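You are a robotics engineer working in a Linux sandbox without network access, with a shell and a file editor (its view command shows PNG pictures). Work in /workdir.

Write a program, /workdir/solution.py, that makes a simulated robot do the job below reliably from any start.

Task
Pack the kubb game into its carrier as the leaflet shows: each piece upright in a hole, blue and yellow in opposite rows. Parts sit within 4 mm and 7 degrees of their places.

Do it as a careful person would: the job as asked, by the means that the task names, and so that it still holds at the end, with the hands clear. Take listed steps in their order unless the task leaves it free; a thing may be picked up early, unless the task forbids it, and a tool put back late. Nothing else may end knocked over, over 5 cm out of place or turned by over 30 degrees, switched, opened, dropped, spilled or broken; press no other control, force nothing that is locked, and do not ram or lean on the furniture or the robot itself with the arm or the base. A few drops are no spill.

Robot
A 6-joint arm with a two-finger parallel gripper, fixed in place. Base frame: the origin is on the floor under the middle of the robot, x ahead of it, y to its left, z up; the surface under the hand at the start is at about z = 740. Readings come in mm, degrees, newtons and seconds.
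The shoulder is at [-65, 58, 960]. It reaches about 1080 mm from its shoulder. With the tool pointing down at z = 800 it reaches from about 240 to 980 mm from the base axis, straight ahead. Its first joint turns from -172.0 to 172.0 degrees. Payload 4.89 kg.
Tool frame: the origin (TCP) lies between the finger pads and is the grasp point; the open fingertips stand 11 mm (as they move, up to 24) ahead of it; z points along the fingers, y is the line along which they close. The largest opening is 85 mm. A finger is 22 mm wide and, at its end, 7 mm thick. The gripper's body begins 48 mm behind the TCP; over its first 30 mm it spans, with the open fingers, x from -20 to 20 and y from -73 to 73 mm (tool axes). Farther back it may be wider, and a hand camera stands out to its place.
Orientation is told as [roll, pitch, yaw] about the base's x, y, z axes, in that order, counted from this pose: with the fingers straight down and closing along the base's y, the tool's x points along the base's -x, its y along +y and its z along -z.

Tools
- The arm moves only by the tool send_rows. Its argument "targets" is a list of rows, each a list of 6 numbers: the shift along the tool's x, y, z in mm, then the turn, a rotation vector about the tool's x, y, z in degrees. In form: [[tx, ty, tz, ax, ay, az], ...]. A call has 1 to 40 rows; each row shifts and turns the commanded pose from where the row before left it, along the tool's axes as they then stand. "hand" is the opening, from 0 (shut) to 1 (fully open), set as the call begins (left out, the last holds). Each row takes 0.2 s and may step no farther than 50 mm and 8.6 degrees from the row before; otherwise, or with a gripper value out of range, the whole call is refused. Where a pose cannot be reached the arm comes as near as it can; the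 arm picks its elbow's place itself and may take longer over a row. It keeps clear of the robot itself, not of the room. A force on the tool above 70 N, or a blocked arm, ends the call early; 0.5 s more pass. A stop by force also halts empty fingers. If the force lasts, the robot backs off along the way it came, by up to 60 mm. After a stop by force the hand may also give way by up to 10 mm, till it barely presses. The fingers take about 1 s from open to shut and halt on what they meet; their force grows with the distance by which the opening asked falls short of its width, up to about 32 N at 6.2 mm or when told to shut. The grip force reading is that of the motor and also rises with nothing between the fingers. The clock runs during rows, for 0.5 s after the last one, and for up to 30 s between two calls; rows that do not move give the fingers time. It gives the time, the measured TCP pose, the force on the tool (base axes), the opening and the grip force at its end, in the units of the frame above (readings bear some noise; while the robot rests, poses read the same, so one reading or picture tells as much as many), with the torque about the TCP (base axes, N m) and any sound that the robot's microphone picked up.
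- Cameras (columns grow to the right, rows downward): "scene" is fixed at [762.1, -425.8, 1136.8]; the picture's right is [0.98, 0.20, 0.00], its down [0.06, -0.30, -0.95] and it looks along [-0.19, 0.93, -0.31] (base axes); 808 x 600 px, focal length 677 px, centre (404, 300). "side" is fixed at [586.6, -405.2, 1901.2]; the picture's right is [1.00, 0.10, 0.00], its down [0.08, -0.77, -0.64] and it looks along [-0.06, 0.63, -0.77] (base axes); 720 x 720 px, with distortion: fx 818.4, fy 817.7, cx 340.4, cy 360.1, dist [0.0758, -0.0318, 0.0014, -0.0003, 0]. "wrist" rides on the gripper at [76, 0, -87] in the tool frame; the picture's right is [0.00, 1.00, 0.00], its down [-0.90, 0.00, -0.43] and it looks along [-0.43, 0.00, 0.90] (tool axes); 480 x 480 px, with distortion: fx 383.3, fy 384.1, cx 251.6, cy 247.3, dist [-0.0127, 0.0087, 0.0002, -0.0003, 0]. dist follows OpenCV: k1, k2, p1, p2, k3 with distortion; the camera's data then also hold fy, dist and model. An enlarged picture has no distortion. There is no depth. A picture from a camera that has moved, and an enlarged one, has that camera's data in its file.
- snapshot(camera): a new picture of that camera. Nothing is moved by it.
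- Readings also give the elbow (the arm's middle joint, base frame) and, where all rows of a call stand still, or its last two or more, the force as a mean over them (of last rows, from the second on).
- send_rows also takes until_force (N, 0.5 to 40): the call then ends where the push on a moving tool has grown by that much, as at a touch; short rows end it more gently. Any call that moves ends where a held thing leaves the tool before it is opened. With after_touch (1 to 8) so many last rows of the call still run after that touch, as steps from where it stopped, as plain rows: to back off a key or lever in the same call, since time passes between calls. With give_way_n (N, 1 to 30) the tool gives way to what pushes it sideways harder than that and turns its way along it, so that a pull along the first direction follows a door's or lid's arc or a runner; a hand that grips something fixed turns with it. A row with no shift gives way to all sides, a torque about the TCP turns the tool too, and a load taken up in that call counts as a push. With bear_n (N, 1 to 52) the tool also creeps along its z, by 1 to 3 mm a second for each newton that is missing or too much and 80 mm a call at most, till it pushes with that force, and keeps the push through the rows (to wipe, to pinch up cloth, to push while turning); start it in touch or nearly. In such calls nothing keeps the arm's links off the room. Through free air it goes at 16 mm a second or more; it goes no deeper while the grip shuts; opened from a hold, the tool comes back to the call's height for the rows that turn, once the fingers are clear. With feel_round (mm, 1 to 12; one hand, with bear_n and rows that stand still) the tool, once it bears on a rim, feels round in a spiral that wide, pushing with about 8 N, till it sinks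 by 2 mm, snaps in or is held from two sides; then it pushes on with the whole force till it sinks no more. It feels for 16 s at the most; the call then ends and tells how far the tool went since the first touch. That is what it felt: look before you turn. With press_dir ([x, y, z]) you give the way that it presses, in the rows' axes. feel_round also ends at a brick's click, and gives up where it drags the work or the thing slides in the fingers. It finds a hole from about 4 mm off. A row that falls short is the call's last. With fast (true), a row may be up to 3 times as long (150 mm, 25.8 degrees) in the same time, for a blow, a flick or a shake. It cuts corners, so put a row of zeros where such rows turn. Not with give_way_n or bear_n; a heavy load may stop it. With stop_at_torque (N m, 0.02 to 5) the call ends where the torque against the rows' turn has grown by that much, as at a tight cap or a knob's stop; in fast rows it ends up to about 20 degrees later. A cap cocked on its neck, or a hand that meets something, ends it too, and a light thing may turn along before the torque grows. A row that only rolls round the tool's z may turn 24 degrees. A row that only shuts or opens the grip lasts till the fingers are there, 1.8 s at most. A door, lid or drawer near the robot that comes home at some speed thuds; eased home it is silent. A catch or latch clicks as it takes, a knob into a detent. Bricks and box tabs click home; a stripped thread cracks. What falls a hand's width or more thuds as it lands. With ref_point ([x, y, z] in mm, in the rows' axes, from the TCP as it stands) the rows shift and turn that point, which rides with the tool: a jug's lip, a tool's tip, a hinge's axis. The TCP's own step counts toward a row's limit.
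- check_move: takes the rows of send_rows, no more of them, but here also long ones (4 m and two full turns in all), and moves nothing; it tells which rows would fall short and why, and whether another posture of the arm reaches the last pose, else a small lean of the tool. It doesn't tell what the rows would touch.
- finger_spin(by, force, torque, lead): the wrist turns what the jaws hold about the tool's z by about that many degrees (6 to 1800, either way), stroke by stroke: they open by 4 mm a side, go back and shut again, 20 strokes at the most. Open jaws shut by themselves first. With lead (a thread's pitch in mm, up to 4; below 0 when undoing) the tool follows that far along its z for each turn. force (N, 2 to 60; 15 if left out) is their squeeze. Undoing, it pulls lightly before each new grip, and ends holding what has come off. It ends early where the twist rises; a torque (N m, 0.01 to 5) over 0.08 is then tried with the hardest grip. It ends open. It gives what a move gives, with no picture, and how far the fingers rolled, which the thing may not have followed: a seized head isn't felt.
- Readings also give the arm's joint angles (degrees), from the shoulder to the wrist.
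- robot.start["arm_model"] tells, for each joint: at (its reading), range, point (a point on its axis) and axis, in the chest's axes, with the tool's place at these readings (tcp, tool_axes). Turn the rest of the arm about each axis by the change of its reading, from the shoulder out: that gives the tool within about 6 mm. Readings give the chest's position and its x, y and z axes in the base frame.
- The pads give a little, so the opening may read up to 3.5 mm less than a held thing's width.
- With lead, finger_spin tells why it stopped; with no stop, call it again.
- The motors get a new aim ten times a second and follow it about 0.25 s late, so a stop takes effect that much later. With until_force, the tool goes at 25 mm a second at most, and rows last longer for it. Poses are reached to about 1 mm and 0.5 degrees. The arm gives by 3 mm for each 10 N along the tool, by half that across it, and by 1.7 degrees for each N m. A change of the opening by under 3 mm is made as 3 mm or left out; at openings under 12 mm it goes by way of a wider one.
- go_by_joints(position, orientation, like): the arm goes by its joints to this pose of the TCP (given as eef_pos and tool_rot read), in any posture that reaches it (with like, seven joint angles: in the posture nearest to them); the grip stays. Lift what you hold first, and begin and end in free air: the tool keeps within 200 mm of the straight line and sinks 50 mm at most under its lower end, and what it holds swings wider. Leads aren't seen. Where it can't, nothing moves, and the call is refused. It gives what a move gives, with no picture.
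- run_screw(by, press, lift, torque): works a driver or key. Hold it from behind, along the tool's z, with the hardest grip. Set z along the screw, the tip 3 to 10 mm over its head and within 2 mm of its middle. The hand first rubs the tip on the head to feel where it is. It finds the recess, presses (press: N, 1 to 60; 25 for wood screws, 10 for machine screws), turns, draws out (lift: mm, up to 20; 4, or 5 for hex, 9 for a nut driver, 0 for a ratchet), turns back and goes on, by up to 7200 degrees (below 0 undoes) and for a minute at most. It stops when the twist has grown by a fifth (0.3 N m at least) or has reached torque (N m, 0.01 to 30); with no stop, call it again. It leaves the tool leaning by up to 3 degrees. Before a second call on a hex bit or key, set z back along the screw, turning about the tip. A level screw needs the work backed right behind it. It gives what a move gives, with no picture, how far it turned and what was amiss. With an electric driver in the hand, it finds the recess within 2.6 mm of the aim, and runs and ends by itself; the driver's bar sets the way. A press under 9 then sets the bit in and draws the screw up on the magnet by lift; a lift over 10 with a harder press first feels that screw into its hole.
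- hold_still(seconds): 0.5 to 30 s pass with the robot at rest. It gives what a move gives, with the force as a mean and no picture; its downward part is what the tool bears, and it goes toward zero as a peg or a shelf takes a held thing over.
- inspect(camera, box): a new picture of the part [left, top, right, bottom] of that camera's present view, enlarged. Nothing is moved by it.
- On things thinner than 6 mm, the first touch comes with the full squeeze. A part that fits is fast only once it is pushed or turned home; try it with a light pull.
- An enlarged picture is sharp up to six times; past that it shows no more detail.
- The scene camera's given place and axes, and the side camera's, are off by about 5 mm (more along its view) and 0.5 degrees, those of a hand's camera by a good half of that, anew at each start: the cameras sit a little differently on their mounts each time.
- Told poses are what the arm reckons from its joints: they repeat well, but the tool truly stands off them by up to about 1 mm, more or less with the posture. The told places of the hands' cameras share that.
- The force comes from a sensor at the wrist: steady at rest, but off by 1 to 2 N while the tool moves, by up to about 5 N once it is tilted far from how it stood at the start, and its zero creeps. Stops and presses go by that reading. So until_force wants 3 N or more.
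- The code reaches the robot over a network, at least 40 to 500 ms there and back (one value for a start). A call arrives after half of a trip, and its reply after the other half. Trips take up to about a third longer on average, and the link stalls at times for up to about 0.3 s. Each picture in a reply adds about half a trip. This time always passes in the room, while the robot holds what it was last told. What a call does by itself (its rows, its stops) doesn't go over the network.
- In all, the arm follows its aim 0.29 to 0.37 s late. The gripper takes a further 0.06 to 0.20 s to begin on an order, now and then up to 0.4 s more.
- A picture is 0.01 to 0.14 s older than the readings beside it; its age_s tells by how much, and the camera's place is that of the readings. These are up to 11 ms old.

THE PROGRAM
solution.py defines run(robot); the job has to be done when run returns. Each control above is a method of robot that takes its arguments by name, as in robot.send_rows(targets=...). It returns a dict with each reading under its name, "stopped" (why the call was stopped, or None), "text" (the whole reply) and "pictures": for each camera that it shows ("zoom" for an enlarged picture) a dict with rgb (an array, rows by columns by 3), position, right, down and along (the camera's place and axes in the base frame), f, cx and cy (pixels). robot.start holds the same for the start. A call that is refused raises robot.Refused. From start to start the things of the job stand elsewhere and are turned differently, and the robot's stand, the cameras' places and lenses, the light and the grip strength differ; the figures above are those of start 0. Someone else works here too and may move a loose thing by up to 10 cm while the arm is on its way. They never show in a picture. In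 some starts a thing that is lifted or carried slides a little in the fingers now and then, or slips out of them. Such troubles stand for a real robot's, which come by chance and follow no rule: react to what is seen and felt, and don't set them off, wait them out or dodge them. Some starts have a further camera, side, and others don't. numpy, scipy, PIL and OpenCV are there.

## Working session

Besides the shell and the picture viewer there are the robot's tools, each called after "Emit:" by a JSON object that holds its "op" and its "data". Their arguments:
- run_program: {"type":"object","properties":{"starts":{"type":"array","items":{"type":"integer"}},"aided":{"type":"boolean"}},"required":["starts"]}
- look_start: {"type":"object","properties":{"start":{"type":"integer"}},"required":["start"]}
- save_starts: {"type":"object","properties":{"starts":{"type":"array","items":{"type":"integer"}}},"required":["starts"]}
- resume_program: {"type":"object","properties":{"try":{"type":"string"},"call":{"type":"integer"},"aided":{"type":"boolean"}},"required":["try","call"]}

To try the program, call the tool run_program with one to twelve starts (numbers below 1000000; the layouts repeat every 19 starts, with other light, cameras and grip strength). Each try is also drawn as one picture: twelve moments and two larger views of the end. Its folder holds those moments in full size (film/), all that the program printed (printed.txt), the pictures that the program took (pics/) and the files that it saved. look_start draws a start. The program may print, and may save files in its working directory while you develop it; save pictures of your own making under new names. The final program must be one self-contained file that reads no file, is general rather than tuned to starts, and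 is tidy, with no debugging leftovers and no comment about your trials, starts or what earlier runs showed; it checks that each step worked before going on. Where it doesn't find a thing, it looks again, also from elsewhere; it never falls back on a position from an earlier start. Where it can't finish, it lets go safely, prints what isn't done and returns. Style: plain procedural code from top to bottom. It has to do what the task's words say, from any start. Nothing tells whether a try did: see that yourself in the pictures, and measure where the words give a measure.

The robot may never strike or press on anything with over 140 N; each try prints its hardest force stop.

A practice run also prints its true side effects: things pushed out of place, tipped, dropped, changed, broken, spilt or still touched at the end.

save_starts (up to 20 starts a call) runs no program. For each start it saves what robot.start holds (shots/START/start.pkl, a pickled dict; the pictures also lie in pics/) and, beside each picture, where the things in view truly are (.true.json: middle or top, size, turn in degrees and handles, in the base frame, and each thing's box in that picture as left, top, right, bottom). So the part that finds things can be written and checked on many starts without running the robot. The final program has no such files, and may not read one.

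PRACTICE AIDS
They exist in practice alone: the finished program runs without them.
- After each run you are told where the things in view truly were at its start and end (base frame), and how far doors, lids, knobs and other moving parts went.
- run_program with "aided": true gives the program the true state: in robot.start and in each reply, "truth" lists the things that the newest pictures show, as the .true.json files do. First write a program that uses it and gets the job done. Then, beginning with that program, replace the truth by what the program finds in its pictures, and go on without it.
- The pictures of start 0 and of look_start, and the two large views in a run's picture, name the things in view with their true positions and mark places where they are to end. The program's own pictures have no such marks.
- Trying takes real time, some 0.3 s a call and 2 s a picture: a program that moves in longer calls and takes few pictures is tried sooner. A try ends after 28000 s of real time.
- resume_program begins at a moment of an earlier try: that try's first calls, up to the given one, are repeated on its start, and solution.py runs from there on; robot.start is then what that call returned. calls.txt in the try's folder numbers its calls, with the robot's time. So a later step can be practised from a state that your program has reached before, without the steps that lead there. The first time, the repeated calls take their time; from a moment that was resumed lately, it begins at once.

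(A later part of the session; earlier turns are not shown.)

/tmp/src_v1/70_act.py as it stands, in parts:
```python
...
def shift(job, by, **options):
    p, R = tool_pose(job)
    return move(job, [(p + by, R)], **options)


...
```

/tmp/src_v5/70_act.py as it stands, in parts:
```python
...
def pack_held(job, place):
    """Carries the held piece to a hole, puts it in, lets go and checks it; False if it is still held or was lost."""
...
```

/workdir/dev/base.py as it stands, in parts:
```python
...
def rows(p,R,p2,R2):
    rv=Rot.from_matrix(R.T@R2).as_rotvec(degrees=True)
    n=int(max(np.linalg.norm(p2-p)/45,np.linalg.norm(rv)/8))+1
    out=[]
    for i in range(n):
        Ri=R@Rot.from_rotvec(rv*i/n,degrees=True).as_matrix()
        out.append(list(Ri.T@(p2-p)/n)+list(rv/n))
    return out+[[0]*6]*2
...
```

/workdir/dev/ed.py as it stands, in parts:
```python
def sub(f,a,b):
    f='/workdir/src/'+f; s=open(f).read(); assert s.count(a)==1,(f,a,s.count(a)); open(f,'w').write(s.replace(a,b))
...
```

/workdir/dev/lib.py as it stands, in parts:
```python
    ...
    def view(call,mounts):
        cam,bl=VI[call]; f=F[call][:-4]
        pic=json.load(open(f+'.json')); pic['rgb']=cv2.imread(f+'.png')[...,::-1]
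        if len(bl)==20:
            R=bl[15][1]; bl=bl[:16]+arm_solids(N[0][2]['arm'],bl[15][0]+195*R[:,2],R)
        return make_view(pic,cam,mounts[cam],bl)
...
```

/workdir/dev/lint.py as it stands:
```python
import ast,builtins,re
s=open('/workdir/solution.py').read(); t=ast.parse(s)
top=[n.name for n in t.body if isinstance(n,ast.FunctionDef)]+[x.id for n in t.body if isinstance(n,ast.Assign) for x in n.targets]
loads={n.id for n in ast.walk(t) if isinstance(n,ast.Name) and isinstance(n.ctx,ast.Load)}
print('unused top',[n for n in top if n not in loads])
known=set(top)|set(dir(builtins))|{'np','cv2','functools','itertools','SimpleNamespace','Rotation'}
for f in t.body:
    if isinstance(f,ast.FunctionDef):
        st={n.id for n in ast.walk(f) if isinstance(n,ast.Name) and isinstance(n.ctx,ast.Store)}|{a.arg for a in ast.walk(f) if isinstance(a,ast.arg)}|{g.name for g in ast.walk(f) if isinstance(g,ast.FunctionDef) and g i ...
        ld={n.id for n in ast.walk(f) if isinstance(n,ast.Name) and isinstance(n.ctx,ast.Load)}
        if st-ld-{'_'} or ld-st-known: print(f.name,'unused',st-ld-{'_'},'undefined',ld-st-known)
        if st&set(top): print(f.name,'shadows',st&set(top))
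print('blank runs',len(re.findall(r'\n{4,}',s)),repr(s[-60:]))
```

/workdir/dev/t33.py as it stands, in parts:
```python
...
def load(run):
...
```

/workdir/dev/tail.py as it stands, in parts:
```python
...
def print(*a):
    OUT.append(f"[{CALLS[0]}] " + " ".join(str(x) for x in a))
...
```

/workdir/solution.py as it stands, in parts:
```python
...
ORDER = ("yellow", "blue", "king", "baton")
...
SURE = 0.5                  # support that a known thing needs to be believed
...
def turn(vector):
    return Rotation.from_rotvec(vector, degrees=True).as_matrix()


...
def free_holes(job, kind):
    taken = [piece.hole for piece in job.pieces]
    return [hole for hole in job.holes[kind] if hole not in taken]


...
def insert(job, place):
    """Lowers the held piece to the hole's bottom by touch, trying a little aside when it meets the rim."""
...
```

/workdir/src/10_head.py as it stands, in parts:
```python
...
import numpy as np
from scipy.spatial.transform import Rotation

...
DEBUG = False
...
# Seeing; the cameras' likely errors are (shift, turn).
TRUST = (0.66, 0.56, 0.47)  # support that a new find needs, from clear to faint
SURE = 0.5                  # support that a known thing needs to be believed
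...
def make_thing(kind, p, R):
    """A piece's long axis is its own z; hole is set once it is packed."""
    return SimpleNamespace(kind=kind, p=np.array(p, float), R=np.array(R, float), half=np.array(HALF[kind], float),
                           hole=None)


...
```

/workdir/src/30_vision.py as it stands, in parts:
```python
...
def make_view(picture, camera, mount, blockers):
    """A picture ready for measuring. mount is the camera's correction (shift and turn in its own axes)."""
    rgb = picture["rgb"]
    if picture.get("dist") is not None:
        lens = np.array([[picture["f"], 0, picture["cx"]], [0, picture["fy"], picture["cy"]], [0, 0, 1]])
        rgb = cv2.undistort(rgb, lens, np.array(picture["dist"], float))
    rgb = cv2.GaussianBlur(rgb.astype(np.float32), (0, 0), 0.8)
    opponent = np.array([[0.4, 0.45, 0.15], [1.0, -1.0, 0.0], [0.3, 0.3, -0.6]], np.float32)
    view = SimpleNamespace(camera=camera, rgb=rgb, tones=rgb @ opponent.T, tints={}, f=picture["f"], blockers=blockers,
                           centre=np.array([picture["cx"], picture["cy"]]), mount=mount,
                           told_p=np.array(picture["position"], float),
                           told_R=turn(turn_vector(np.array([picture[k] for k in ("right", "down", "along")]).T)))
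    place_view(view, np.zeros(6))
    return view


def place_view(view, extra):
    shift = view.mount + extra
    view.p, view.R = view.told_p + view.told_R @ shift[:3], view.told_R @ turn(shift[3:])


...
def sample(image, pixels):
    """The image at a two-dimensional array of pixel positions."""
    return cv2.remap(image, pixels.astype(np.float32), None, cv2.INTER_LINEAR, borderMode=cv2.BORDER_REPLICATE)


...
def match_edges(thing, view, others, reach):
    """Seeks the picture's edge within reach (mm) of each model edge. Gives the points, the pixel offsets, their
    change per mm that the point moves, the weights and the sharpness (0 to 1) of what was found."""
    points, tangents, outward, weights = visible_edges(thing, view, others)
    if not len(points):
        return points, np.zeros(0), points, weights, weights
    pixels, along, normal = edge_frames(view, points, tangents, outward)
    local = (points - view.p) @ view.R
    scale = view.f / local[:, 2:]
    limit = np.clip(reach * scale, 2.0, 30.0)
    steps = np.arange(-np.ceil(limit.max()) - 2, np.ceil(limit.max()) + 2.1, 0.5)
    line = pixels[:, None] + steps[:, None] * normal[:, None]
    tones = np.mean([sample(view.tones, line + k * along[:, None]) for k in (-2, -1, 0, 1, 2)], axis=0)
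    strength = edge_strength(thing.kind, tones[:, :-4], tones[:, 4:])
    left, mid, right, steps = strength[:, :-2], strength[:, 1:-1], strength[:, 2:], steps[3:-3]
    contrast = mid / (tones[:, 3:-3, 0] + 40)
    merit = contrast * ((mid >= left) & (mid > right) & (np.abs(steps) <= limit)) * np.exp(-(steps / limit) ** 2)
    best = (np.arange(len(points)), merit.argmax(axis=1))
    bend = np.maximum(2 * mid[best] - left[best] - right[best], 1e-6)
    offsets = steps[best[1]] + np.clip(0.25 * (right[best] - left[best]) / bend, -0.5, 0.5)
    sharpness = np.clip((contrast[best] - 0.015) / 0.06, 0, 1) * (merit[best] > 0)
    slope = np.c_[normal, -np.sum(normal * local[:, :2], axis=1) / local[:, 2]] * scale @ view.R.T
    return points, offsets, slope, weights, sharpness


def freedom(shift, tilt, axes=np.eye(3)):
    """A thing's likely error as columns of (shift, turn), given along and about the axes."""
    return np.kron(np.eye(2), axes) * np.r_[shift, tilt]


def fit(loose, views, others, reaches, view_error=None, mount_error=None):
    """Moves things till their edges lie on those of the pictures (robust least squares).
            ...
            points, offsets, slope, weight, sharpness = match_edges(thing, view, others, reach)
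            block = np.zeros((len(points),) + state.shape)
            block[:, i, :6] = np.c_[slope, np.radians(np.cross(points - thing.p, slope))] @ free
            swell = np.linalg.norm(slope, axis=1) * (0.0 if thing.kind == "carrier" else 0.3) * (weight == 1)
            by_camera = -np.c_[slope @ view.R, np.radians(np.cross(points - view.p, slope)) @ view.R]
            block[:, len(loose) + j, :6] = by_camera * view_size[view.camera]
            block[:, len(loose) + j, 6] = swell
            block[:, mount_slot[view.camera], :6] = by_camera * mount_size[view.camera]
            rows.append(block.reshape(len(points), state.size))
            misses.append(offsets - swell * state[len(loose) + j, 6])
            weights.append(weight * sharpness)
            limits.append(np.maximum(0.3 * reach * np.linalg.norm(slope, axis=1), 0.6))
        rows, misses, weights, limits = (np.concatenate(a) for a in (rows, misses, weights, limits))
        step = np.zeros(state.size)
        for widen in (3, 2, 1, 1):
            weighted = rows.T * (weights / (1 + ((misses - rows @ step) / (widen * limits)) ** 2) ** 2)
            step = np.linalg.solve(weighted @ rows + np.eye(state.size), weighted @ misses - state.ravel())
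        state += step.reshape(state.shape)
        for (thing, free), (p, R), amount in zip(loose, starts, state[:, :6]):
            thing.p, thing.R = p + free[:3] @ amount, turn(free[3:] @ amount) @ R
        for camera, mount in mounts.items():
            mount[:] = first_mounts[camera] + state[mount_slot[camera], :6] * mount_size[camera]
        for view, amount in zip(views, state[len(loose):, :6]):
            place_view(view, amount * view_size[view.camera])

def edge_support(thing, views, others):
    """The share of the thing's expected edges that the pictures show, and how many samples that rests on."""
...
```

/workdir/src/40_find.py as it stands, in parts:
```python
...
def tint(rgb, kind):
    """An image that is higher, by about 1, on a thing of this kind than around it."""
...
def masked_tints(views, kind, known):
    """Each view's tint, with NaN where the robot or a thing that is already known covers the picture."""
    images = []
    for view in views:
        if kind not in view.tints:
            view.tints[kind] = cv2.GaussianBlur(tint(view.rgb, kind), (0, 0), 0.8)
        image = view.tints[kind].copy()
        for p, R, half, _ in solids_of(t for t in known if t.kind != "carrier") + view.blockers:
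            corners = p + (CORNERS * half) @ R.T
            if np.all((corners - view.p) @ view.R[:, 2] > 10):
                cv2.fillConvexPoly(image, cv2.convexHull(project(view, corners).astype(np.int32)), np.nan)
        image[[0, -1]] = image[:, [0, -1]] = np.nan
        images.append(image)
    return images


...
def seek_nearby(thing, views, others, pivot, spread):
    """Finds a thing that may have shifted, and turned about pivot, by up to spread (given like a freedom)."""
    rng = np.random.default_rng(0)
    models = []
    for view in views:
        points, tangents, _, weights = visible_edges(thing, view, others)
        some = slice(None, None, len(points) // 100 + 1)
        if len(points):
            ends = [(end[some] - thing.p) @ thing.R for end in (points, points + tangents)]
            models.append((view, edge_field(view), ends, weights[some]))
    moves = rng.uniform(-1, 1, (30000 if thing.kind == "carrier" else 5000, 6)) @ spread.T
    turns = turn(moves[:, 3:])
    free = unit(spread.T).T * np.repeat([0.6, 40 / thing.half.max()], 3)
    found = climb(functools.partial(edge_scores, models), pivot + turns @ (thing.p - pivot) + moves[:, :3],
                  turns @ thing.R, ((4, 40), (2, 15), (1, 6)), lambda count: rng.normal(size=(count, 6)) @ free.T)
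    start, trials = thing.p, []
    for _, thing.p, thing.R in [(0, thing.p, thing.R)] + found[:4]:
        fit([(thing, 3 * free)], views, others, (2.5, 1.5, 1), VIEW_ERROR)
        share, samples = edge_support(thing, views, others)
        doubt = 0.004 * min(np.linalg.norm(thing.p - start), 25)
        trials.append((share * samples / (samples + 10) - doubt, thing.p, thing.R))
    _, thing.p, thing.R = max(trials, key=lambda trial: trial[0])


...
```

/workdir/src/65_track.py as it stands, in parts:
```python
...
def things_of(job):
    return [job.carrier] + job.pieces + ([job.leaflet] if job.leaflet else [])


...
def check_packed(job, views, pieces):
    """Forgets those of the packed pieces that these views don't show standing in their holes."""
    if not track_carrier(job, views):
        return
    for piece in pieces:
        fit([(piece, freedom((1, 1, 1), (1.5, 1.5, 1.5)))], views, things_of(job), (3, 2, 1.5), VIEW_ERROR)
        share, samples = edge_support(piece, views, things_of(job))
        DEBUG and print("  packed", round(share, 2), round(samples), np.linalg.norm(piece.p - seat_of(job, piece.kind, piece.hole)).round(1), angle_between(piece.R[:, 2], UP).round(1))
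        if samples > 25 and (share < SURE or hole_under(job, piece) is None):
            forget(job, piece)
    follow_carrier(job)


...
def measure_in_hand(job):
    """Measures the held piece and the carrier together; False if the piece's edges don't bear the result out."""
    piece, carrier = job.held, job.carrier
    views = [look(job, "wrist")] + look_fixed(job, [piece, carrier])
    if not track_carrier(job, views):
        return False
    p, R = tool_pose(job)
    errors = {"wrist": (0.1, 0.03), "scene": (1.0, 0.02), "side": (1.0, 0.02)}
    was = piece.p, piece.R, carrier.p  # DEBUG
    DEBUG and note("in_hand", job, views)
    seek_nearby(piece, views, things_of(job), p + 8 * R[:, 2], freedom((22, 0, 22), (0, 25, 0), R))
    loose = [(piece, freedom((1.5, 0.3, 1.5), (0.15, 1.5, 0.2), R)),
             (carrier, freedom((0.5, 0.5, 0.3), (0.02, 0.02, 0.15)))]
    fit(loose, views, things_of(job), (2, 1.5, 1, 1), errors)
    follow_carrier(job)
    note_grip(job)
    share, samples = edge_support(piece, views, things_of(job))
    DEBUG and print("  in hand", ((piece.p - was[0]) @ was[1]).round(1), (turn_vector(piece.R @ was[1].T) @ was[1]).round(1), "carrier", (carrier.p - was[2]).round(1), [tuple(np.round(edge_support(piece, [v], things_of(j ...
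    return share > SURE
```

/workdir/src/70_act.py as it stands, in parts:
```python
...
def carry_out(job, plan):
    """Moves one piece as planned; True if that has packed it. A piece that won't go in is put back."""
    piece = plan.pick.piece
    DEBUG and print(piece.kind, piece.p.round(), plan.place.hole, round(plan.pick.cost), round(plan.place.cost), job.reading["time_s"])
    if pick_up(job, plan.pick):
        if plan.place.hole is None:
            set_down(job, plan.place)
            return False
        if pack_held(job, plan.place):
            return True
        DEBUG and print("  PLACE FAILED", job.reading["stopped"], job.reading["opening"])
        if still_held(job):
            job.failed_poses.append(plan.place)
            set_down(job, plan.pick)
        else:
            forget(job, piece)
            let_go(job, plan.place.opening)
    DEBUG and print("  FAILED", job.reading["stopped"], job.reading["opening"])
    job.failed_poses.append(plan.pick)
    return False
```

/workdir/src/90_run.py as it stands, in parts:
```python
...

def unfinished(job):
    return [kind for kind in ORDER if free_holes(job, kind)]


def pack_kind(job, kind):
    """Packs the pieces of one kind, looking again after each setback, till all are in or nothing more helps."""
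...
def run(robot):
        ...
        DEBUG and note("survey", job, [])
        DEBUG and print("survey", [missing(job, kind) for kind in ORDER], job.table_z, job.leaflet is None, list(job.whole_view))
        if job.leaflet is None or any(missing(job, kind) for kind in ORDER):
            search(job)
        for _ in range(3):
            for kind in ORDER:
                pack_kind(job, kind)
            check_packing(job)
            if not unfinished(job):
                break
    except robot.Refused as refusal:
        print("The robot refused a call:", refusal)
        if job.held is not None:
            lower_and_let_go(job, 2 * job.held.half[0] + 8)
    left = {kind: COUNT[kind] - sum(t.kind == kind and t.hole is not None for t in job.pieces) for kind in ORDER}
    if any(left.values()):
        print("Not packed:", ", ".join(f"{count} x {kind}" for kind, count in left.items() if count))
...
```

```bash
cd /workdir && python - <<'EOF'
exec(open('dev/ed.py').read())
sub('30_vision.py','''    shift = view.mount + extra
    view.p, view.R = view.told_p + view.told_R @ shift[:3], view.told_R @ turn(shift[3:])''','''    error = view.mount + extra
    view.p, view.R = view.told_p + view.told_R @ error[:3], view.told_R @ turn(error[3:])''')
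sub('30_vision.py','def freedom(shift, tilt,','def freedom(shifts, turns,')
sub('30_vision.py','np.r_[shift, tilt]','np.r_[shifts, turns]')
sub('65_track.py','''    share, samples = edge_support(piece, views, things_of(job))
    DEBUG and print("  in hand"''','''    DEBUG and print("  in hand"''')
sub('65_track.py','''    return share > SURE
''','''    return edge_support(piece, views, things_of(job))[0] > SURE
''')
sub('70_act.py','''        if pack_held(job, plan.place):
            return True''','''        if pack_held(job, plan.place):
            return job.lost_at is None''')
sub('90_run.py','''def unfinished(job):
    return [kind for kind in ORDER if free_holes(job, kind)]


''','')
sub('90_run.py','if not unfinished(job):','if not any(free_holes(job, kind) for kind in ORDER):')
EOF
sed -i 's/\btrials\b/results/g; s/lambda trial: trial\[0\]/lambda result: result[0]/' src/40_find.py; sh final.sh; python dev/lint.py; awk 'length>120' solution.py; grep -n -i "debug\|trial" solution.py; md5sum solution.py; cp solution.py /tmp/final_v1.py
```

```text
unused top ['run']
run unused set() undefined {'refusal'}
blank runs 0 '    else:\n        print("All pieces stand in their holes.")\n'
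9f6c0924d83835b8a0857bc924e14497  solution.py
```

Emit:
{"op": "run_program", "data": {"starts": [4180,5321,6462,7603,8745,9887,11030,12171,13312,14453,15594,16736]}}

```text
start 4180: the program ran to its end; ended at 790 s after 466 calls; force stops 0; side effects: none; picture: runs/021_start4180/film.png
truly, at the start (base frame, mm): kubb carrier middle [563.0, 559.0, 760.0], turned -125.0 degrees; kubb block middle [282.0, 638.0, 766.0], turned 11.0 degrees; kubb block middle [294.0, 816.0, 790.0], turned -57.0 degrees; kubb block middle [425.0, 766.0, 790.0], turned -54.0 degrees; kubb block middle [199.0, 730.0, 790.0], turned -51.0 degrees; kubb block middle [329.0, 680.0, 790.0], turned -48.0 degrees; kubb block middle [348.0, 837.0, 790.0], turned 50.0 degrees; kubb block middle [472.0, 809.0, 766.0], turned 11.0 degrees; kubb block middle [246.0, 773.0, 766.0], turned 11.0 degrees; kubb block middle [377.0, 723.0, 766.0], turned 11.0 degrees; kubb block middle [357.0, 911.0, 790.0], turned 118.0 degrees; throwing baton middle [732.0, 174.0, 760.0], turned -134.0 degrees; throwing baton middle [768.0, 211.0, 760.0], turned -134.0 degrees; throwing baton middle [804.0, 249.0, 760.0], turned -134.0 degrees; throwing baton middle [840.0, 286.0, 760.0], turned -134.0 degrees; throwing baton middle [876.0, 323.0, 760.0], turned -134.0 degrees
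truly, at the end (base frame, mm): kubb carrier middle [563.0, 559.0, 760.0], turned -125.0 degrees; kubb block middle [450.0, 506.0, 790.0], turned 55.0 degrees; kubb block middle [480.0, 552.0, 790.0], turned -35.0 degrees; kubb block middle [511.0, 595.0, 790.0], turned -35.0 degrees; kubb block middle [542.0, 640.0, 790.0], turned -35.0 degrees; kubb block middle [572.0, 685.0, 790.0], turned -34.0 degrees; kubb block middle [678.0, 612.0, 790.0], turned 55.0 degrees; kubb block middle [615.0, 523.0, 790.0], turned 55.0 degrees; kubb block middle [585.0, 478.0, 790.0], turned 55.0 degrees; kubb block middle [555.0, 434.0, 790.0], turned 55.0 degrees; kubb block middle [647.0, 567.0, 790.0], turned 145.0 degrees; throwing baton middle [635.0, 663.0, 828.0], turned 85.0 degrees; throwing baton middle [591.0, 599.0, 828.0], turned 55.0 degrees; throwing baton middle [613.0, 631.0, 828.0], turned 55.0 degrees; throwing baton middle [513.0, 487.0, 828.0], turned 71.0 degrees; throwing baton middle [491.0, 455.0, 828.0], turned 70.0 degrees
All pieces stand in their holes.

start 5321: the program ran to its end; ended at 1022 s after 473 calls; force stops 0; side effects: none; picture: runs/021_start5321/film.png
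truly, at the start (base frame, mm): kubb carrier middle [543.0, 465.0, 760.0], turned -122.0 degrees; kubb block middle [290.0, 552.0, 766.0], turned -80.0 degrees; kubb block middle [265.0, 791.0, 790.0], turned 143.0 degrees; kubb block middle [454.0, 661.0, 790.0], turned -101.0 degrees; kubb block middle [159.0, 651.0, 790.0], turned 151.0 degrees; kubb block middle [344.0, 583.0, 790.0], turned -175.0 degrees; kubb block middle [320.0, 779.0, 790.0], turned -37.0 degrees; kubb block middle [456.0, 747.0, 766.0], turned -80.0 degrees; kubb block middle [237.0, 681.0, 766.0], turned -80.0 degrees; kubb block middle [373.0, 650.0, 766.0], turned -80.0 degrees; kubb block middle [361.0, 828.0, 790.0], turned -25.0 degrees; throwing baton middle [747.0, 120.0, 760.0], turned -140.0 degrees; throwing baton middle [787.0, 154.0, 760.0], turned -140.0 degrees; throwing baton middle [827.0, 187.0, 760.0], turned -140.0 degrees; throwing baton middle [867.0, 221.0, 760.0], turned -140.0 degrees; throwing baton middle [906.0, 254.0, 760.0], turned -140.0 degrees
truly, at the end (base frame, mm): 
All pieces stand in their holes.

start 6462: the program ran to its end; ended at 1015 s after 477 calls; force stops 0; side effects: none; picture: runs/021_start6462/film.png
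truly, at the start (base frame, mm): kubb carrier middle [414.0, 548.0, 760.0], turned -42.0 degrees; kubb block middle [106.0, 595.0, 766.0], turned -13.0 degrees; kubb block middle [75.0, 800.0, 790.0], turned -175.0 degrees; kubb block middle [245.0, 728.0, 790.0], turned -52.0 degrees; kubb block middle [-19.0, 683.0, 790.0], turned 42.0 degrees; kubb block middle [153.0, 639.0, 790.0], turned -46.0 degrees; kubb block middle [196.0, 781.0, 790.0], turned -111.0 degrees; kubb block middle [291.0, 772.0, 766.0], turned -13.0 degrees; kubb block middle [67.0, 728.0, 766.0], turned -13.0 degrees; kubb block middle [199.0, 683.0, 766.0], turned -13.0 degrees; kubb block middle [169.0, 868.0, 790.0], turned -155.0 degrees; throwing baton middle [526.0, 152.0, 760.0], turned -141.0 degrees; throwing baton middle [567.0, 184.0, 760.0], turned -141.0 degrees; throwing baton middle [607.0, 216.0, 760.0], turned -141.0 degrees; throwing baton middle [648.0, 249.0, 760.0], turned -141.0 degrees; throwing baton middle [689.0, 281.0, 760.0], turned -141.0 degrees
truly, at the end (base frame, mm): kubb carrier middle [414.0, 548.0, 760.0], turned -42.0 degrees; kubb block middle [452.0, 428.0, 790.0], turned 138.0 degrees; kubb block middle [372.0, 500.0, 790.0], turned 48.0 degrees; kubb block middle [291.0, 572.0, 790.0], turned -42.0 degrees; kubb block middle [331.0, 536.0, 790.0], turned 139.0 degrees; kubb block middle [412.0, 464.0, 790.0], turned -131.0 degrees; kubb block middle [417.0, 631.0, 790.0], turned -132.0 degrees; kubb block middle [498.0, 559.0, 790.0], turned 138.0 degrees; kubb block middle [538.0, 523.0, 790.0], turned 138.0 degrees; kubb block middle [457.0, 597.0, 790.0], turned 138.0 degrees; kubb block middle [376.0, 669.0, 790.0], turned 138.0 degrees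; throwing baton middle [321.0, 632.0, 828.0], turned 33.0 degrees; throwing baton middle [349.0, 607.0, 828.0], turned 153.0 degrees; throwing baton middle [378.0, 582.0, 828.0], turned 138.0 degrees; throwing baton middle [452.0, 514.0, 828.0], turned 153.0 degrees; throwing baton middle [480.0, 490.0, 828.0], turned 153.0 degrees
All pieces stand in their holes.

start 7603: the program ran to its end; ended at 943 s after 479 calls; force stops 0; side effects: none; picture: runs/021_start7603/film.png
truly, at the start (base frame, mm): kubb carrier middle [542.0, 551.0, 760.0], turned -155.0 degrees; kubb block middle [251.0, 651.0, 766.0], turned -38.0 degrees; kubb block middle [347.0, 822.0, 790.0], turned -78.0 degrees; kubb block middle [265.0, 834.0, 790.0], turned -161.0 degrees; kubb block middle [153.0, 732.0, 790.0], turned -177.0 degrees; kubb block middle [322.0, 655.0, 790.0], turned -67.0 degrees; kubb block middle [304.0, 884.0, 790.0], turned -106.0 degrees; kubb block middle [447.0, 816.0, 766.0], turned -38.0 degrees; kubb block middle [220.0, 787.0, 766.0], turned -38.0 degrees; kubb block middle [349.0, 733.0, 766.0], turned -38.0 degrees; kubb block middle [381.0, 925.0, 790.0], turned -69.0 degrees; throwing baton middle [693.0, 210.0, 760.0], turned -135.0 degrees; throwing baton middle [730.0, 246.0, 760.0], turned -135.0 degrees; throwing baton middle [767.0, 283.0, 760.0], turned -135.0 degrees; throwing baton middle [804.0, 319.0, 760.0], turned -135.0 degrees; throwing baton middle [841.0, 355.0, 760.0], turned -135.0 degrees
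truly, at the end (base frame, mm): 
All pieces stand in their holes.

start 8745: the program ran to its end; ended at 1033 s after 517 calls; force stops 0; side effects: none; picture: runs/021_start8745/film.png
truly, at the start (base frame, mm): kubb carrier middle [512.0, 605.0, 760.0], turned -141.0 degrees; kubb block middle [211.0, 698.0, 766.0], turned 68.0 degrees; kubb block middle [201.0, 905.0, 790.0], turned -143.0 degrees; kubb block middle [137.0, 767.0, 790.0], turned -62.0 degrees; kubb block middle [294.0, 713.0, 790.0], turned 24.0 degrees; kubb block middle [319.0, 862.0, 790.0], turned 48.0 degrees; kubb block middle [242.0, 742.0, 790.0], turned 27.0 degrees; kubb block middle [407.0, 863.0, 766.0], turned 68.0 degrees; kubb block middle [180.0, 834.0, 766.0], turned 68.0 degrees; kubb block middle [309.0, 780.0, 766.0], turned 68.0 degrees; kubb block middle [281.0, 942.0, 790.0], turned -154.0 degrees; throwing baton middle [637.0, 289.0, 760.0], turned -136.0 degrees; throwing baton middle [674.0, 325.0, 760.0], turned -136.0 degrees; throwing baton middle [712.0, 361.0, 760.0], turned -136.0 degrees; throwing baton middle [749.0, 397.0, 760.0], turned -136.0 degrees; throwing baton middle [787.0, 433.0, 760.0], turned -136.0 degrees
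truly, at the end (base frame, mm): 
All pieces stand in their holes.

start 9887: the program ran to its end; ended at 1129 s after 595 calls; force stops 0; side effects: none; picture: runs/021_start9887/film.png
truly, at the start (base frame, mm): kubb carrier middle [488.0, 488.0, 760.0], turned -45.0 degrees; kubb block middle [201.0, 552.0, 766.0], turned 149.0 degrees; kubb block middle [199.0, 780.0, 790.0], turned -148.0 degrees; kubb block middle [336.0, 676.0, 790.0], turned -34.0 degrees; kubb block middle [137.0, 610.0, 790.0], turned 32.0 degrees; kubb block middle [291.0, 565.0, 790.0], turned -174.0 degrees; kubb block middle [288.0, 747.0, 790.0], turned 39.0 degrees; kubb block middle [382.0, 734.0, 766.0], turned 149.0 degrees; kubb block middle [159.0, 685.0, 766.0], turned 149.0 degrees; kubb block middle [292.0, 643.0, 766.0], turned 149.0 degrees; kubb block middle [256.0, 849.0, 790.0], turned -118.0 degrees; throwing baton middle [633.0, 125.0, 760.0], turned -138.0 degrees; throwing baton middle [671.0, 160.0, 760.0], turned -138.0 degrees; throwing baton middle [710.0, 195.0, 760.0], turned -138.0 degrees; throwing baton middle [749.0, 229.0, 760.0], turned -138.0 degrees; throwing baton middle [787.0, 264.0, 760.0], turned -138.0 degrees
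truly, at the end (base frame, mm): 
All pieces stand in their holes.

start 11030: the program did not end by itself; ended at 107 s after 41 calls; force stops 0; side effects: none; picture: runs/021_start11030/film.png
truly, at the start (base frame, mm): kubb carrier middle [468.0, 487.0, 760.0], turned -45.0 degrees; kubb block middle [195.0, 552.0, 766.0], turned -123.0 degrees; kubb block middle [295.0, 771.0, 790.0], turned 26.0 degrees; kubb block middle [346.0, 657.0, 790.0], turned -152.0 degrees; kubb block middle [67.0, 666.0, 790.0], turned -73.0 degrees; kubb block middle [219.0, 814.0, 790.0], turned -123.0 degrees; kubb block middle [280.0, 560.0, 790.0], turned -142.0 degrees; kubb block middle [379.0, 731.0, 766.0], turned -123.0 degrees; kubb block middle [155.0, 685.0, 766.0], turned -123.0 degrees; kubb block middle [287.0, 641.0, 766.0], turned -123.0 degrees; kubb block middle [271.0, 852.0, 790.0], turned 153.0 degrees; throwing baton middle [673.0, 113.0, 760.0], turned -125.0 degrees; throwing baton middle [703.0, 156.0, 760.0], turned -125.0 degrees; throwing baton middle [734.0, 198.0, 760.0], turned -125.0 degrees; throwing baton middle [764.0, 240.0, 760.0], turned -125.0 degrees; throwing baton middle [794.0, 283.0, 760.0], turned -125.0 degrees
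truly, at the end (base frame, mm): kubb carrier middle [468.0, 487.0, 760.0], turned -45.0 degrees; kubb block middle [195.0, 552.0, 766.0], turned -123.0 degrees; kubb block middle [295.0, 771.0, 790.0], turned 26.0 degrees; kubb block middle [346.0, 657.0, 790.0], turned -152.0 degrees; kubb block middle [67.0, 666.0, 790.0], turned -73.0 degrees; kubb block middle [219.0, 814.0, 790.0], turned -123.0 degrees; kubb block middle [280.0, 560.0, 790.0], turned -142.0 degrees; kubb block middle [379.0, 731.0, 766.0], turned -123.0 degrees; kubb block middle [155.0, 685.0, 766.0], turned -123.0 degrees; kubb block middle [287.0, 641.0, 766.0], turned -123.0 degrees; kubb block middle [271.0, 852.0, 790.0], turned 153.0 degrees; throwing baton middle [673.0, 113.0, 760.0], turned -125.0 degrees; throwing baton middle [703.0, 156.0, 760.0], turned -125.0 degrees; throwing baton middle [734.0, 198.0, 760.0], turned -125.0 degrees; throwing baton middle [764.0, 240.0, 760.0], turned -125.0 degrees; throwing baton middle [794.0, 283.0, 760.0], turned -125.0 degrees

start 12171: the program ran to its end; ended at 934 s after 507 calls; force stops 0; side effects: none; picture: runs/021_start12171/film.png
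truly, at the start (base frame, mm): kubb carrier middle [371.0, 498.0, 760.0], turned 39.0 degrees; kubb block middle [97.0, 580.0, 766.0], turned 163.0 degrees; kubb block middle [124.0, 643.0, 790.0], turned 146.0 degrees; kubb block middle [230.0, 718.0, 790.0], turned -50.0 degrees; kubb block middle [67.0, 793.0, 790.0], turned 101.0 degrees; kubb block middle [183.0, 598.0, 790.0], turned -14.0 degrees; kubb block middle [153.0, 787.0, 790.0], turned -126.0 degrees; kubb block middle [275.0, 764.0, 766.0], turned 163.0 degrees; kubb block middle [52.0, 712.0, 766.0], turned 163.0 degrees; kubb block middle [186.0, 672.0, 766.0], turned 163.0 degrees; kubb block middle [164.0, 873.0, 790.0], turned -73.0 degrees; throwing baton middle [514.0, 173.0, 760.0], turned -139.0 degrees; throwing baton middle [554.0, 207.0, 760.0], turned -139.0 degrees; throwing baton middle [593.0, 241.0, 760.0], turned -139.0 degrees; throwing baton middle [632.0, 275.0, 760.0], turned -139.0 degrees; throwing baton middle [672.0, 309.0, 760.0], turned -139.0 degrees
truly, at the end (base frame, mm): kubb carrier middle [371.0, 498.0, 760.0], turned 39.0 degrees; kubb block middle [327.0, 381.0, 790.0], turned -51.0 degrees; kubb block middle [454.0, 482.0, 790.0], turned 129.0 degrees; kubb block middle [411.0, 448.0, 790.0], turned -51.0 degrees; kubb block middle [369.0, 415.0, 790.0], turned 38.0 degrees; kubb block middle [496.0, 515.0, 790.0], turned 39.0 degrees; kubb block middle [416.0, 615.0, 790.0], turned -141.0 degrees; kubb block middle [332.0, 548.0, 790.0], turned 38.0 degrees; kubb block middle [289.0, 514.0, 790.0], turned 39.0 degrees; kubb block middle [247.0, 480.0, 790.0], turned 129.0 degrees; kubb block middle [375.0, 582.0, 790.0], turned -141.0 degrees; throwing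 baton middle [470.0, 576.0, 828.0], turned 8.0 degrees; throwing baton middle [439.0, 552.0, 828.0], turned 39.0 degrees; throwing baton middle [410.0, 529.0, 828.0], turned 39.0 degrees; throwing baton middle [302.0, 443.0, 828.0], turned 9.0 degrees; throwing baton middle [272.0, 419.0, 828.0], turned 9.0 degrees
All pieces stand in their holes.

start 13312: the program ran to its end; ended at 992 s after 478 calls; force stops 0; side effects: none; picture: runs/021_start13312/film.png
truly, at the start (base frame, mm): kubb carrier middle [424.0, 579.0, 760.0], turned -47.0 degrees; kubb block middle [114.0, 663.0, 766.0], turned 144.0 degrees; kubb block middle [133.0, 840.0, 790.0], turned -59.0 degrees; kubb block middle [248.0, 815.0, 790.0], turned 130.0 degrees; kubb block middle [37.0, 721.0, 790.0], turned -102.0 degrees; kubb block middle [151.0, 741.0, 790.0], turned -140.0 degrees; kubb block middle [213.0, 855.0, 790.0], turned 127.0 degrees; kubb block middle [310.0, 827.0, 766.0], turned 144.0 degrees; kubb block middle [84.0, 799.0, 766.0], turned 144.0 degrees; kubb block middle [212.0, 745.0, 766.0], turned 144.0 degrees; kubb block middle [258.0, 899.0, 790.0], turned 136.0 degrees; throwing baton middle [592.0, 189.0, 760.0], turned -129.0 degrees; throwing baton middle [625.0, 229.0, 760.0], turned -129.0 degrees; throwing baton middle [658.0, 269.0, 760.0], turned -129.0 degrees; throwing baton middle [690.0, 309.0, 760.0], turned -129.0 degrees; throwing baton middle [723.0, 350.0, 760.0], turned -129.0 degrees
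truly, at the end (base frame, mm): kubb carrier middle [424.0, 579.0, 760.0], turned -47.0 degrees; kubb block middle [451.0, 457.0, 790.0], turned -47.0 degrees; kubb block middle [341.0, 576.0, 790.0], turned -47.0 degrees; kubb block middle [377.0, 536.0, 790.0], turned 133.0 degrees; kubb block middle [305.0, 615.0, 790.0], turned -138.0 degrees; kubb block middle [413.0, 496.0, 790.0], turned -47.0 degrees; kubb block middle [435.0, 662.0, 790.0], turned 133.0 degrees; kubb block middle [508.0, 583.0, 790.0], turned 133.0 degrees; kubb block middle [544.0, 543.0, 790.0], turned 133.0 degrees; kubb block middle [471.0, 623.0, 790.0], turned 133.0 degrees; kubb block middle [397.0, 702.0, 790.0], turned 133.0 degrees; throwing baton middle [338.0, 671.0, 828.0], turned 28.0 degrees; throwing baton middle [365.0, 643.0, 828.0], turned 147.0 degrees; throwing baton middle [391.0, 615.0, 828.0], turned 133.0 degrees; throwing baton middle [459.0, 542.0, 828.0], turned 148.0 degrees; throwing baton middle [484.0, 514.0, 828.0], turned 147.0 degrees
All pieces stand in their holes.

start 14453: the program ran to its end; ended at 991 s after 509 calls; force stops 0; side effects: none; picture: runs/021_start14453/film.png
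truly, at the start (base frame, mm): kubb carrier middle [514.0, 643.0, 760.0], turned -51.0 degrees; kubb block middle [181.0, 718.0, 766.0], turned 73.0 degrees; kubb block middle [262.0, 717.0, 790.0], turned -38.0 degrees; kubb block middle [214.0, 886.0, 790.0], turned -56.0 degrees; kubb block middle [114.0, 805.0, 790.0], turned -98.0 degrees; kubb block middle [206.0, 786.0, 790.0], turned 5.0 degrees; kubb block middle [355.0, 745.0, 780.0], turned 35.0 degrees; kubb block middle [372.0, 889.0, 766.0], turned 73.0 degrees; kubb block middle [146.0, 854.0, 766.0], turned 73.0 degrees; kubb block middle [277.0, 804.0, 766.0], turned 73.0 degrees; kubb block middle [226.0, 972.0, 790.0], turned 116.0 degrees; throwing baton middle [639.0, 256.0, 760.0], turned -137.0 degrees; throwing baton middle [677.0, 292.0, 760.0], turned -137.0 degrees; throwing baton middle [715.0, 328.0, 760.0], turned -137.0 degrees; throwing baton middle [753.0, 363.0, 760.0], turned -137.0 degrees; throwing baton middle [791.0, 399.0, 760.0], turned -137.0 degrees
truly, at the end (base frame, mm): kubb carrier middle [514.0, 643.0, 760.0], turned -51.0 degrees; kubb block middle [532.0, 520.0, 790.0], turned 129.0 degrees; kubb block middle [498.0, 562.0, 790.0], turned 39.0 degrees; kubb block middle [464.0, 604.0, 790.0], turned 39.0 degrees; kubb block middle [430.0, 645.0, 790.0], turned -51.0 degrees; kubb block middle [397.0, 688.0, 790.0], turned -51.0 degrees; kubb block middle [496.0, 767.0, 790.0], turned 129.0 degrees; kubb block middle [564.0, 683.0, 790.0], turned 129.0 degrees; kubb block middle [632.0, 600.0, 790.0], turned 129.0 degrees; kubb block middle [597.0, 641.0, 790.0], turned 129.0 degrees; kubb block middle [531.0, 726.0, 790.0], turned 129.0 degrees; throwing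 baton middle [435.0, 741.0, 828.0], turned 24.0 degrees; throwing baton middle [458.0, 712.0, 828.0], turned 144.0 degrees; throwing baton middle [483.0, 682.0, 828.0], turned 129.0 degrees; throwing baton middle [546.0, 604.0, 828.0], turned 144.0 degrees; throwing baton middle [569.0, 575.0, 828.0], turned 143.0 degrees
All pieces stand in their holes.

start 15594: the program did not end by itself; ended at 88 s after 41 calls; force stops 0; side effects: none; picture: runs/021_start15594/film.png
truly, at the start (base frame, mm): kubb carrier middle [597.0, 484.0, 760.0], turned -119.0 degrees; kubb block middle [312.0, 598.0, 766.0], turned -5.0 degrees; kubb block middle [317.0, 776.0, 790.0], turned -55.0 degrees; kubb block middle [439.0, 758.0, 790.0], turned 117.0 degrees; kubb block middle [173.0, 704.0, 790.0], turned 59.0 degrees; kubb block middle [397.0, 603.0, 790.0], turned 165.0 degrees; kubb block middle [363.0, 820.0, 790.0], turned -43.0 degrees; kubb block middle [495.0, 776.0, 766.0], turned -5.0 degrees; kubb block middle [271.0, 731.0, 766.0], turned -5.0 degrees; kubb block middle [404.0, 687.0, 766.0], turned -5.0 degrees; kubb block middle [415.0, 857.0, 790.0], turned -70.0 degrees; throwing baton middle [754.0, 163.0, 760.0], turned -133.0 degrees; throwing baton middle [790.0, 201.0, 760.0], turned -133.0 degrees; throwing baton middle [825.0, 239.0, 760.0], turned -133.0 degrees; throwing baton middle [861.0, 277.0, 760.0], turned -133.0 degrees; throwing baton middle [897.0, 314.0, 760.0], turned -133.0 degrees
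truly, at the end (base frame, mm): kubb carrier middle [597.0, 484.0, 760.0], turned -119.0 degrees; kubb block middle [312.0, 598.0, 766.0], turned -5.0 degrees; kubb block middle [317.0, 776.0, 790.0], turned -55.0 degrees; kubb block middle [439.0, 758.0, 790.0], turned 117.0 degrees; kubb block middle [173.0, 704.0, 790.0], turned 59.0 degrees; kubb block middle [397.0, 603.0, 790.0], turned 165.0 degrees; kubb block middle [363.0, 820.0, 790.0], turned -43.0 degrees; kubb block middle [495.0, 776.0, 766.0], turned -5.0 degrees; kubb block middle [271.0, 731.0, 766.0], turned -5.0 degrees; kubb block middle [404.0, 687.0, 766.0], turned -5.0 degrees; kubb block middle [415.0, 857.0, 790.0], turned -70.0 degrees; throwing baton middle [754.0, 163.0, 760.0], turned -133.0 degrees; throwing baton middle [790.0, 201.0, 760.0], turned -133.0 degrees; throwing baton middle [825.0, 239.0, 760.0], turned -133.0 degrees; throwing baton middle [861.0, 277.0, 760.0], turned -133.0 degrees; throwing baton middle [897.0, 314.0, 760.0], turned -133.0 degrees

start 16736: the program ran to its end; ended at 1027 s after 513 calls; force stops 0; side effects: none; picture: runs/021_start16736/film.png
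truly, at the start (base frame, mm): kubb carrier middle [519.0, 606.0, 760.0], turned -127.0 degrees; kubb block middle [201.0, 704.0, 766.0], turned 134.0 degrees; kubb block middle [199.0, 902.0, 790.0], turned 127.0 degrees; kubb block middle [345.0, 832.0, 790.0], turned -54.0 degrees; kubb block middle [119.0, 796.0, 790.0], turned -51.0 degrees; kubb block middle [296.0, 711.0, 790.0], turned -31.0 degrees; kubb block middle [281.0, 900.0, 790.0], turned 52.0 degrees; kubb block middle [392.0, 875.0, 766.0], turned 134.0 degrees; kubb block middle [167.0, 839.0, 766.0], turned 134.0 degrees; kubb block middle [297.0, 789.0, 766.0], turned 134.0 degrees; kubb block middle [276.0, 989.0, 790.0], turned 150.0 degrees; throwing baton middle [651.0, 274.0, 760.0], turned -139.0 degrees; throwing baton middle [691.0, 309.0, 760.0], turned -139.0 degrees; throwing baton middle [730.0, 343.0, 760.0], turned -139.0 degrees; throwing baton middle [769.0, 377.0, 760.0], turned -139.0 degrees; throwing baton middle [809.0, 411.0, 760.0], turned -139.0 degrees
truly, at the end (base frame, mm): 
All pieces stand in their holes.
```

```bash
cd /workdir/runs; for s in 11030 15594; do echo == $s; ls -la --time-style=full-iso 021_start$s | cut -c24-; echo printed:; cat 021_start$s/printed.txt; tail -n 5 021_start$s/calls.txt | cut -c1-200; ls --time-style=full-iso -l 021_start$s/pics | tail -3 | cut -c24-; done; echo; sed -n 38,44p 021_start4180/calls.txt | cut -c1-160; for d in 021_*; do echo $d $(stat -c %y $d/solution.py | cut -c12-19) $(stat -c %y $d/film.png | cut -c12-19); done; free -m; nproc; cat /sys/fs/cgroup/memory.max /sys/fs/cgroup/memory.peak /sys/fs/cgroup/memory.events 2>/dev/null
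```

```text
== 11030

nt    4096 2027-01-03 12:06:37.508566506 +0000 .
nt    4096 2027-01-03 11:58:40.564546390 +0000 ..
nt     756 1970-01-01 00:00:00.000000000 +0000 calls.txt
nt    4096 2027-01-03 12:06:37.064566488 +0000 film
nt 1258351 1970-01-01 00:00:00.000000000 +0000 film.png
nt    4096 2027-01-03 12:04:36.240886474 +0000 pics
nt       0 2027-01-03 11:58:19.197099792 +0000 printed.txt
nt   76075 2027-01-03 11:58:18.867606216 +0000 solution.py
printed:
37 77.5 s inspect
38 105.8 s inspect
39 106.2 s inspect
40 106.6 s inspect
41 107.0 s inspect
t 722143 1970-01-01 00:00:00.000000000 +0000 049_zoom.png
t    197 1970-01-01 00:00:00.000000000 +0000 050_zoom.json
t 729164 1970-01-01 00:00:00.000000000 +0000 050_zoom.png
== 15594

nt    4096 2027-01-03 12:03:04.100557505 +0000 .
nt    4096 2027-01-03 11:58:40.564546390 +0000 ..
nt     750 1970-01-01 00:00:00.000000000 +0000 calls.txt
nt    4096 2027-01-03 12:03:03.508557480 +0000 film
nt 1245697 1970-01-01 00:00:00.000000000 +0000 film.png
nt    4096 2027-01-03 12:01:46.006949824 +0000 pics
nt       0 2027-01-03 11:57:55.384544484 +0000 printed.txt
nt   76075 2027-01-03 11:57:55.110805324 +0000 solution.py
printed:
37 69.7 s inspect
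38 87.0 s inspect
39 87.2 s inspect
40 87.3 s inspect
41 87.5 s inspect
t 762830 1970-01-01 00:00:00.000000000 +0000 049_zoom.png
t    197 1970-01-01 00:00:00.000000000 +0000 050_zoom.json
t 931441 1970-01-01 00:00:00.000000000 +0000 050_zoom.png

38 95.9 s inspect
39 96.1 s inspect
40 96.4 s inspect
41 96.8 s inspect
42 110.6 s send_rows
43 110.8 s inspect
44 111.1 s inspect
021_start11030 11:58:18 00:00:00
021_start12171 11:58:19 00:00:00
021_start13312 11:58:16 00:00:00
021_start14453 11:57:58 00:00:00
021_start15594 11:57:55 00:00:00
021_start16736 11:58:39 00:00:00
021_start4180 11:57:57 00:00:00
021_start5321 11:58:36 00:00:00
021_start6462 11:58:40 00:00:00
021_start7603 11:58:16 00:00:00
021_start8745 11:57:57 00:00:00
021_start9887 11:58:37 00:00:00
               total        used        free      shared  buff/cache   available
Mem:            3984         380        3332          13         513        3604
Swap:              0           0           0
2
```

```bash
cd /workdir && export OMP_NUM_THREADS=1; python - <<'EOF'
exec(open('dev/ed.py').read())
sub('10_head.py','from scipy.spatial.transform','from scipy.sparse import csr_matrix, diags, vstack\nfrom scipy.spatial.transform')
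sub('10_head.py','TRUST = (0.66','TONES = np.float32([[0.4, 0.45, 0.15], [1.0, -1.0, 0.0], [0.3, 0.3, -0.6]])  # light, red-green, yellow-blue\nTRUST = (0.66')
sub('30_vision.py','''    opponent = np.array([[0.4, 0.45, 0.15], [1.0, -1.0, 0.0], [0.3, 0.3, -0.6]], np.float32)
''','')
sub('30_vision.py','rgb=rgb, tones=rgb @ opponent.T, tints={}','rgb=rgb, tints={}')
sub('30_vision.py','''sample(view.tones, line + k * along[:, None]) for k in (-2, -1, 0, 1, 2)], axis=0)''','''sample(view.rgb, line + k * along[:, None]) for k in (-2, -1, 0, 1, 2)], axis=0) @ TONES.T''')
sub('40_find.py','view.tints[kind] = cv2.GaussianBlur(tint(view.rgb, kind), (0, 0), 0.8)','view.tints = {kind: cv2.GaussianBlur(tint(view.rgb, kind), (0, 0), 0.8)}')
sub('30_vision.py','rows.append(block.reshape(len(points), state.size))','rows.append(csr_matrix(block.reshape(len(points), state.size)))')
sub('30_vision.py','''        rows, misses, weights, limits = (np.concatenate(a) for a in (rows, misses, weights, limits))
''','''        rows = vstack(rows)
        misses, weights, limits = (np.concatenate(a) for a in (misses, weights, limits))
''')
sub('30_vision.py','''            weighted = rows.T * (weights / (1 + ((misses - rows @ step) / (widen * limits)) ** 2) ** 2)
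            step = np.linalg.solve(weighted @ rows + np.eye(state.size), weighted @ misses - state.ravel())''',
'''            weighted = rows.T @ diags(weights / (1 + ((misses - rows @ step) / (widen * limits)) ** 2) ** 2)
            step = np.linalg.solve((weighted @ rows).toarray() + np.eye(state.size), weighted @ misses - state.ravel())''')
EOF
grep -n "\.tones" src/*.py; sh final.sh; awk 'length>120' solution.py; python dev/t37.py 020_start327; python - <<'EOF'
import pickle,numpy as np,scipy
a,b=(pickle.load(open(f'/tmp/survey_{n}.pkl','rb')) for n in ('old','out'))
print(len(a[0]),len(b[0]),'largest change mm',max(min(np.linalg.norm(p-q) for l,q,_ in b[0] if l==k) for k,p,_ in a[0]),'mount',max(np.abs(a[1][c]-b[1][c]).max() for c in a[1]),scipy.__version__)
import sys; sys.path.insert(0,'/workdir'); import solution as S
st=pickle.load(open('/workdir/shots/0/start.pkl','rb')); v=S.make_view(st['pictures']['scene'],'scene',np.zeros(6),[]); w=S.make_view(st['pictures']['wrist'],'wrist',np.zeros(6),[])
t=S.make_thing('blue',[3000,0,790],np.eye(3)); S.fit([(t,S.freedom((3,3,3),(3,3,3)))],[v,w],[],(3,2),S.VIEW_ERROR); print('unseen piece',t.p)
t=S.make_thing('baton',[804,249,760],S.turn(-44*S.UP)@S.turn([0,90,0])); S.fit([(t,S.freedom((3,3,3),(3,3,3)))],[v,w],[],(3,2),S.VIEW_ERROR); print('partly seen',t.p)
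EOF
```

```text
base 81
find_leaflet rss 170 -> 190 peak 225 12.0 s
add_missing_pieces rss 205 -> 230 peak 278 63.3 s
fit rss 225 -> 226 peak 278 9.2 s
survey rss 102 -> 200 peak 278 102.9 s
19 19 largest change mm 0.07803158411051975 mount 0.018425694954661287 1.16.1
unseen piece [3000.    0.  790.]
partly seen [802.57518609 249.17877625 760.01303196]
```

```bash
cd /workdir && python dev/lint.py; md5sum solution.py; cp solution.py /tmp/final_v2.py; cat > dev/tops.py <<'EOF'
import cv2,numpy as np,sys,glob
ims=[]
for d in sorted(glob.glob(f'/workdir/runs/{sys.argv[1]}_start*'),key=lambda d:int(d.split('start')[1])):
    im=cv2.imread(d+'/film.png')[600:,760:1160].copy(); cv2.putText(im,d.split('start')[1],(8,26),0,.9,(0,0,255),2); ims.append(im)
while len(ims)%4: ims.append(np.zeros_like(ims[0]))
cv2.imwrite('/workdir/pics/a.jpg',np.vstack([np.hstack(ims[i:i+4]) for i in range(0,len(ims),4)]),[1,92])
EOF
python dev/tops.py 021
```

```text
unused top ['run']
fit unused set() undefined {'vstack', 'diags', 'csr_matrix'}
run unused set() undefined {'refusal'}
blank runs 0 '    else:\n        print("All pieces stand in their holes.")\n'
71b3b7fc14ea08067cdcf81c5d4a6f29  solution.py
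```

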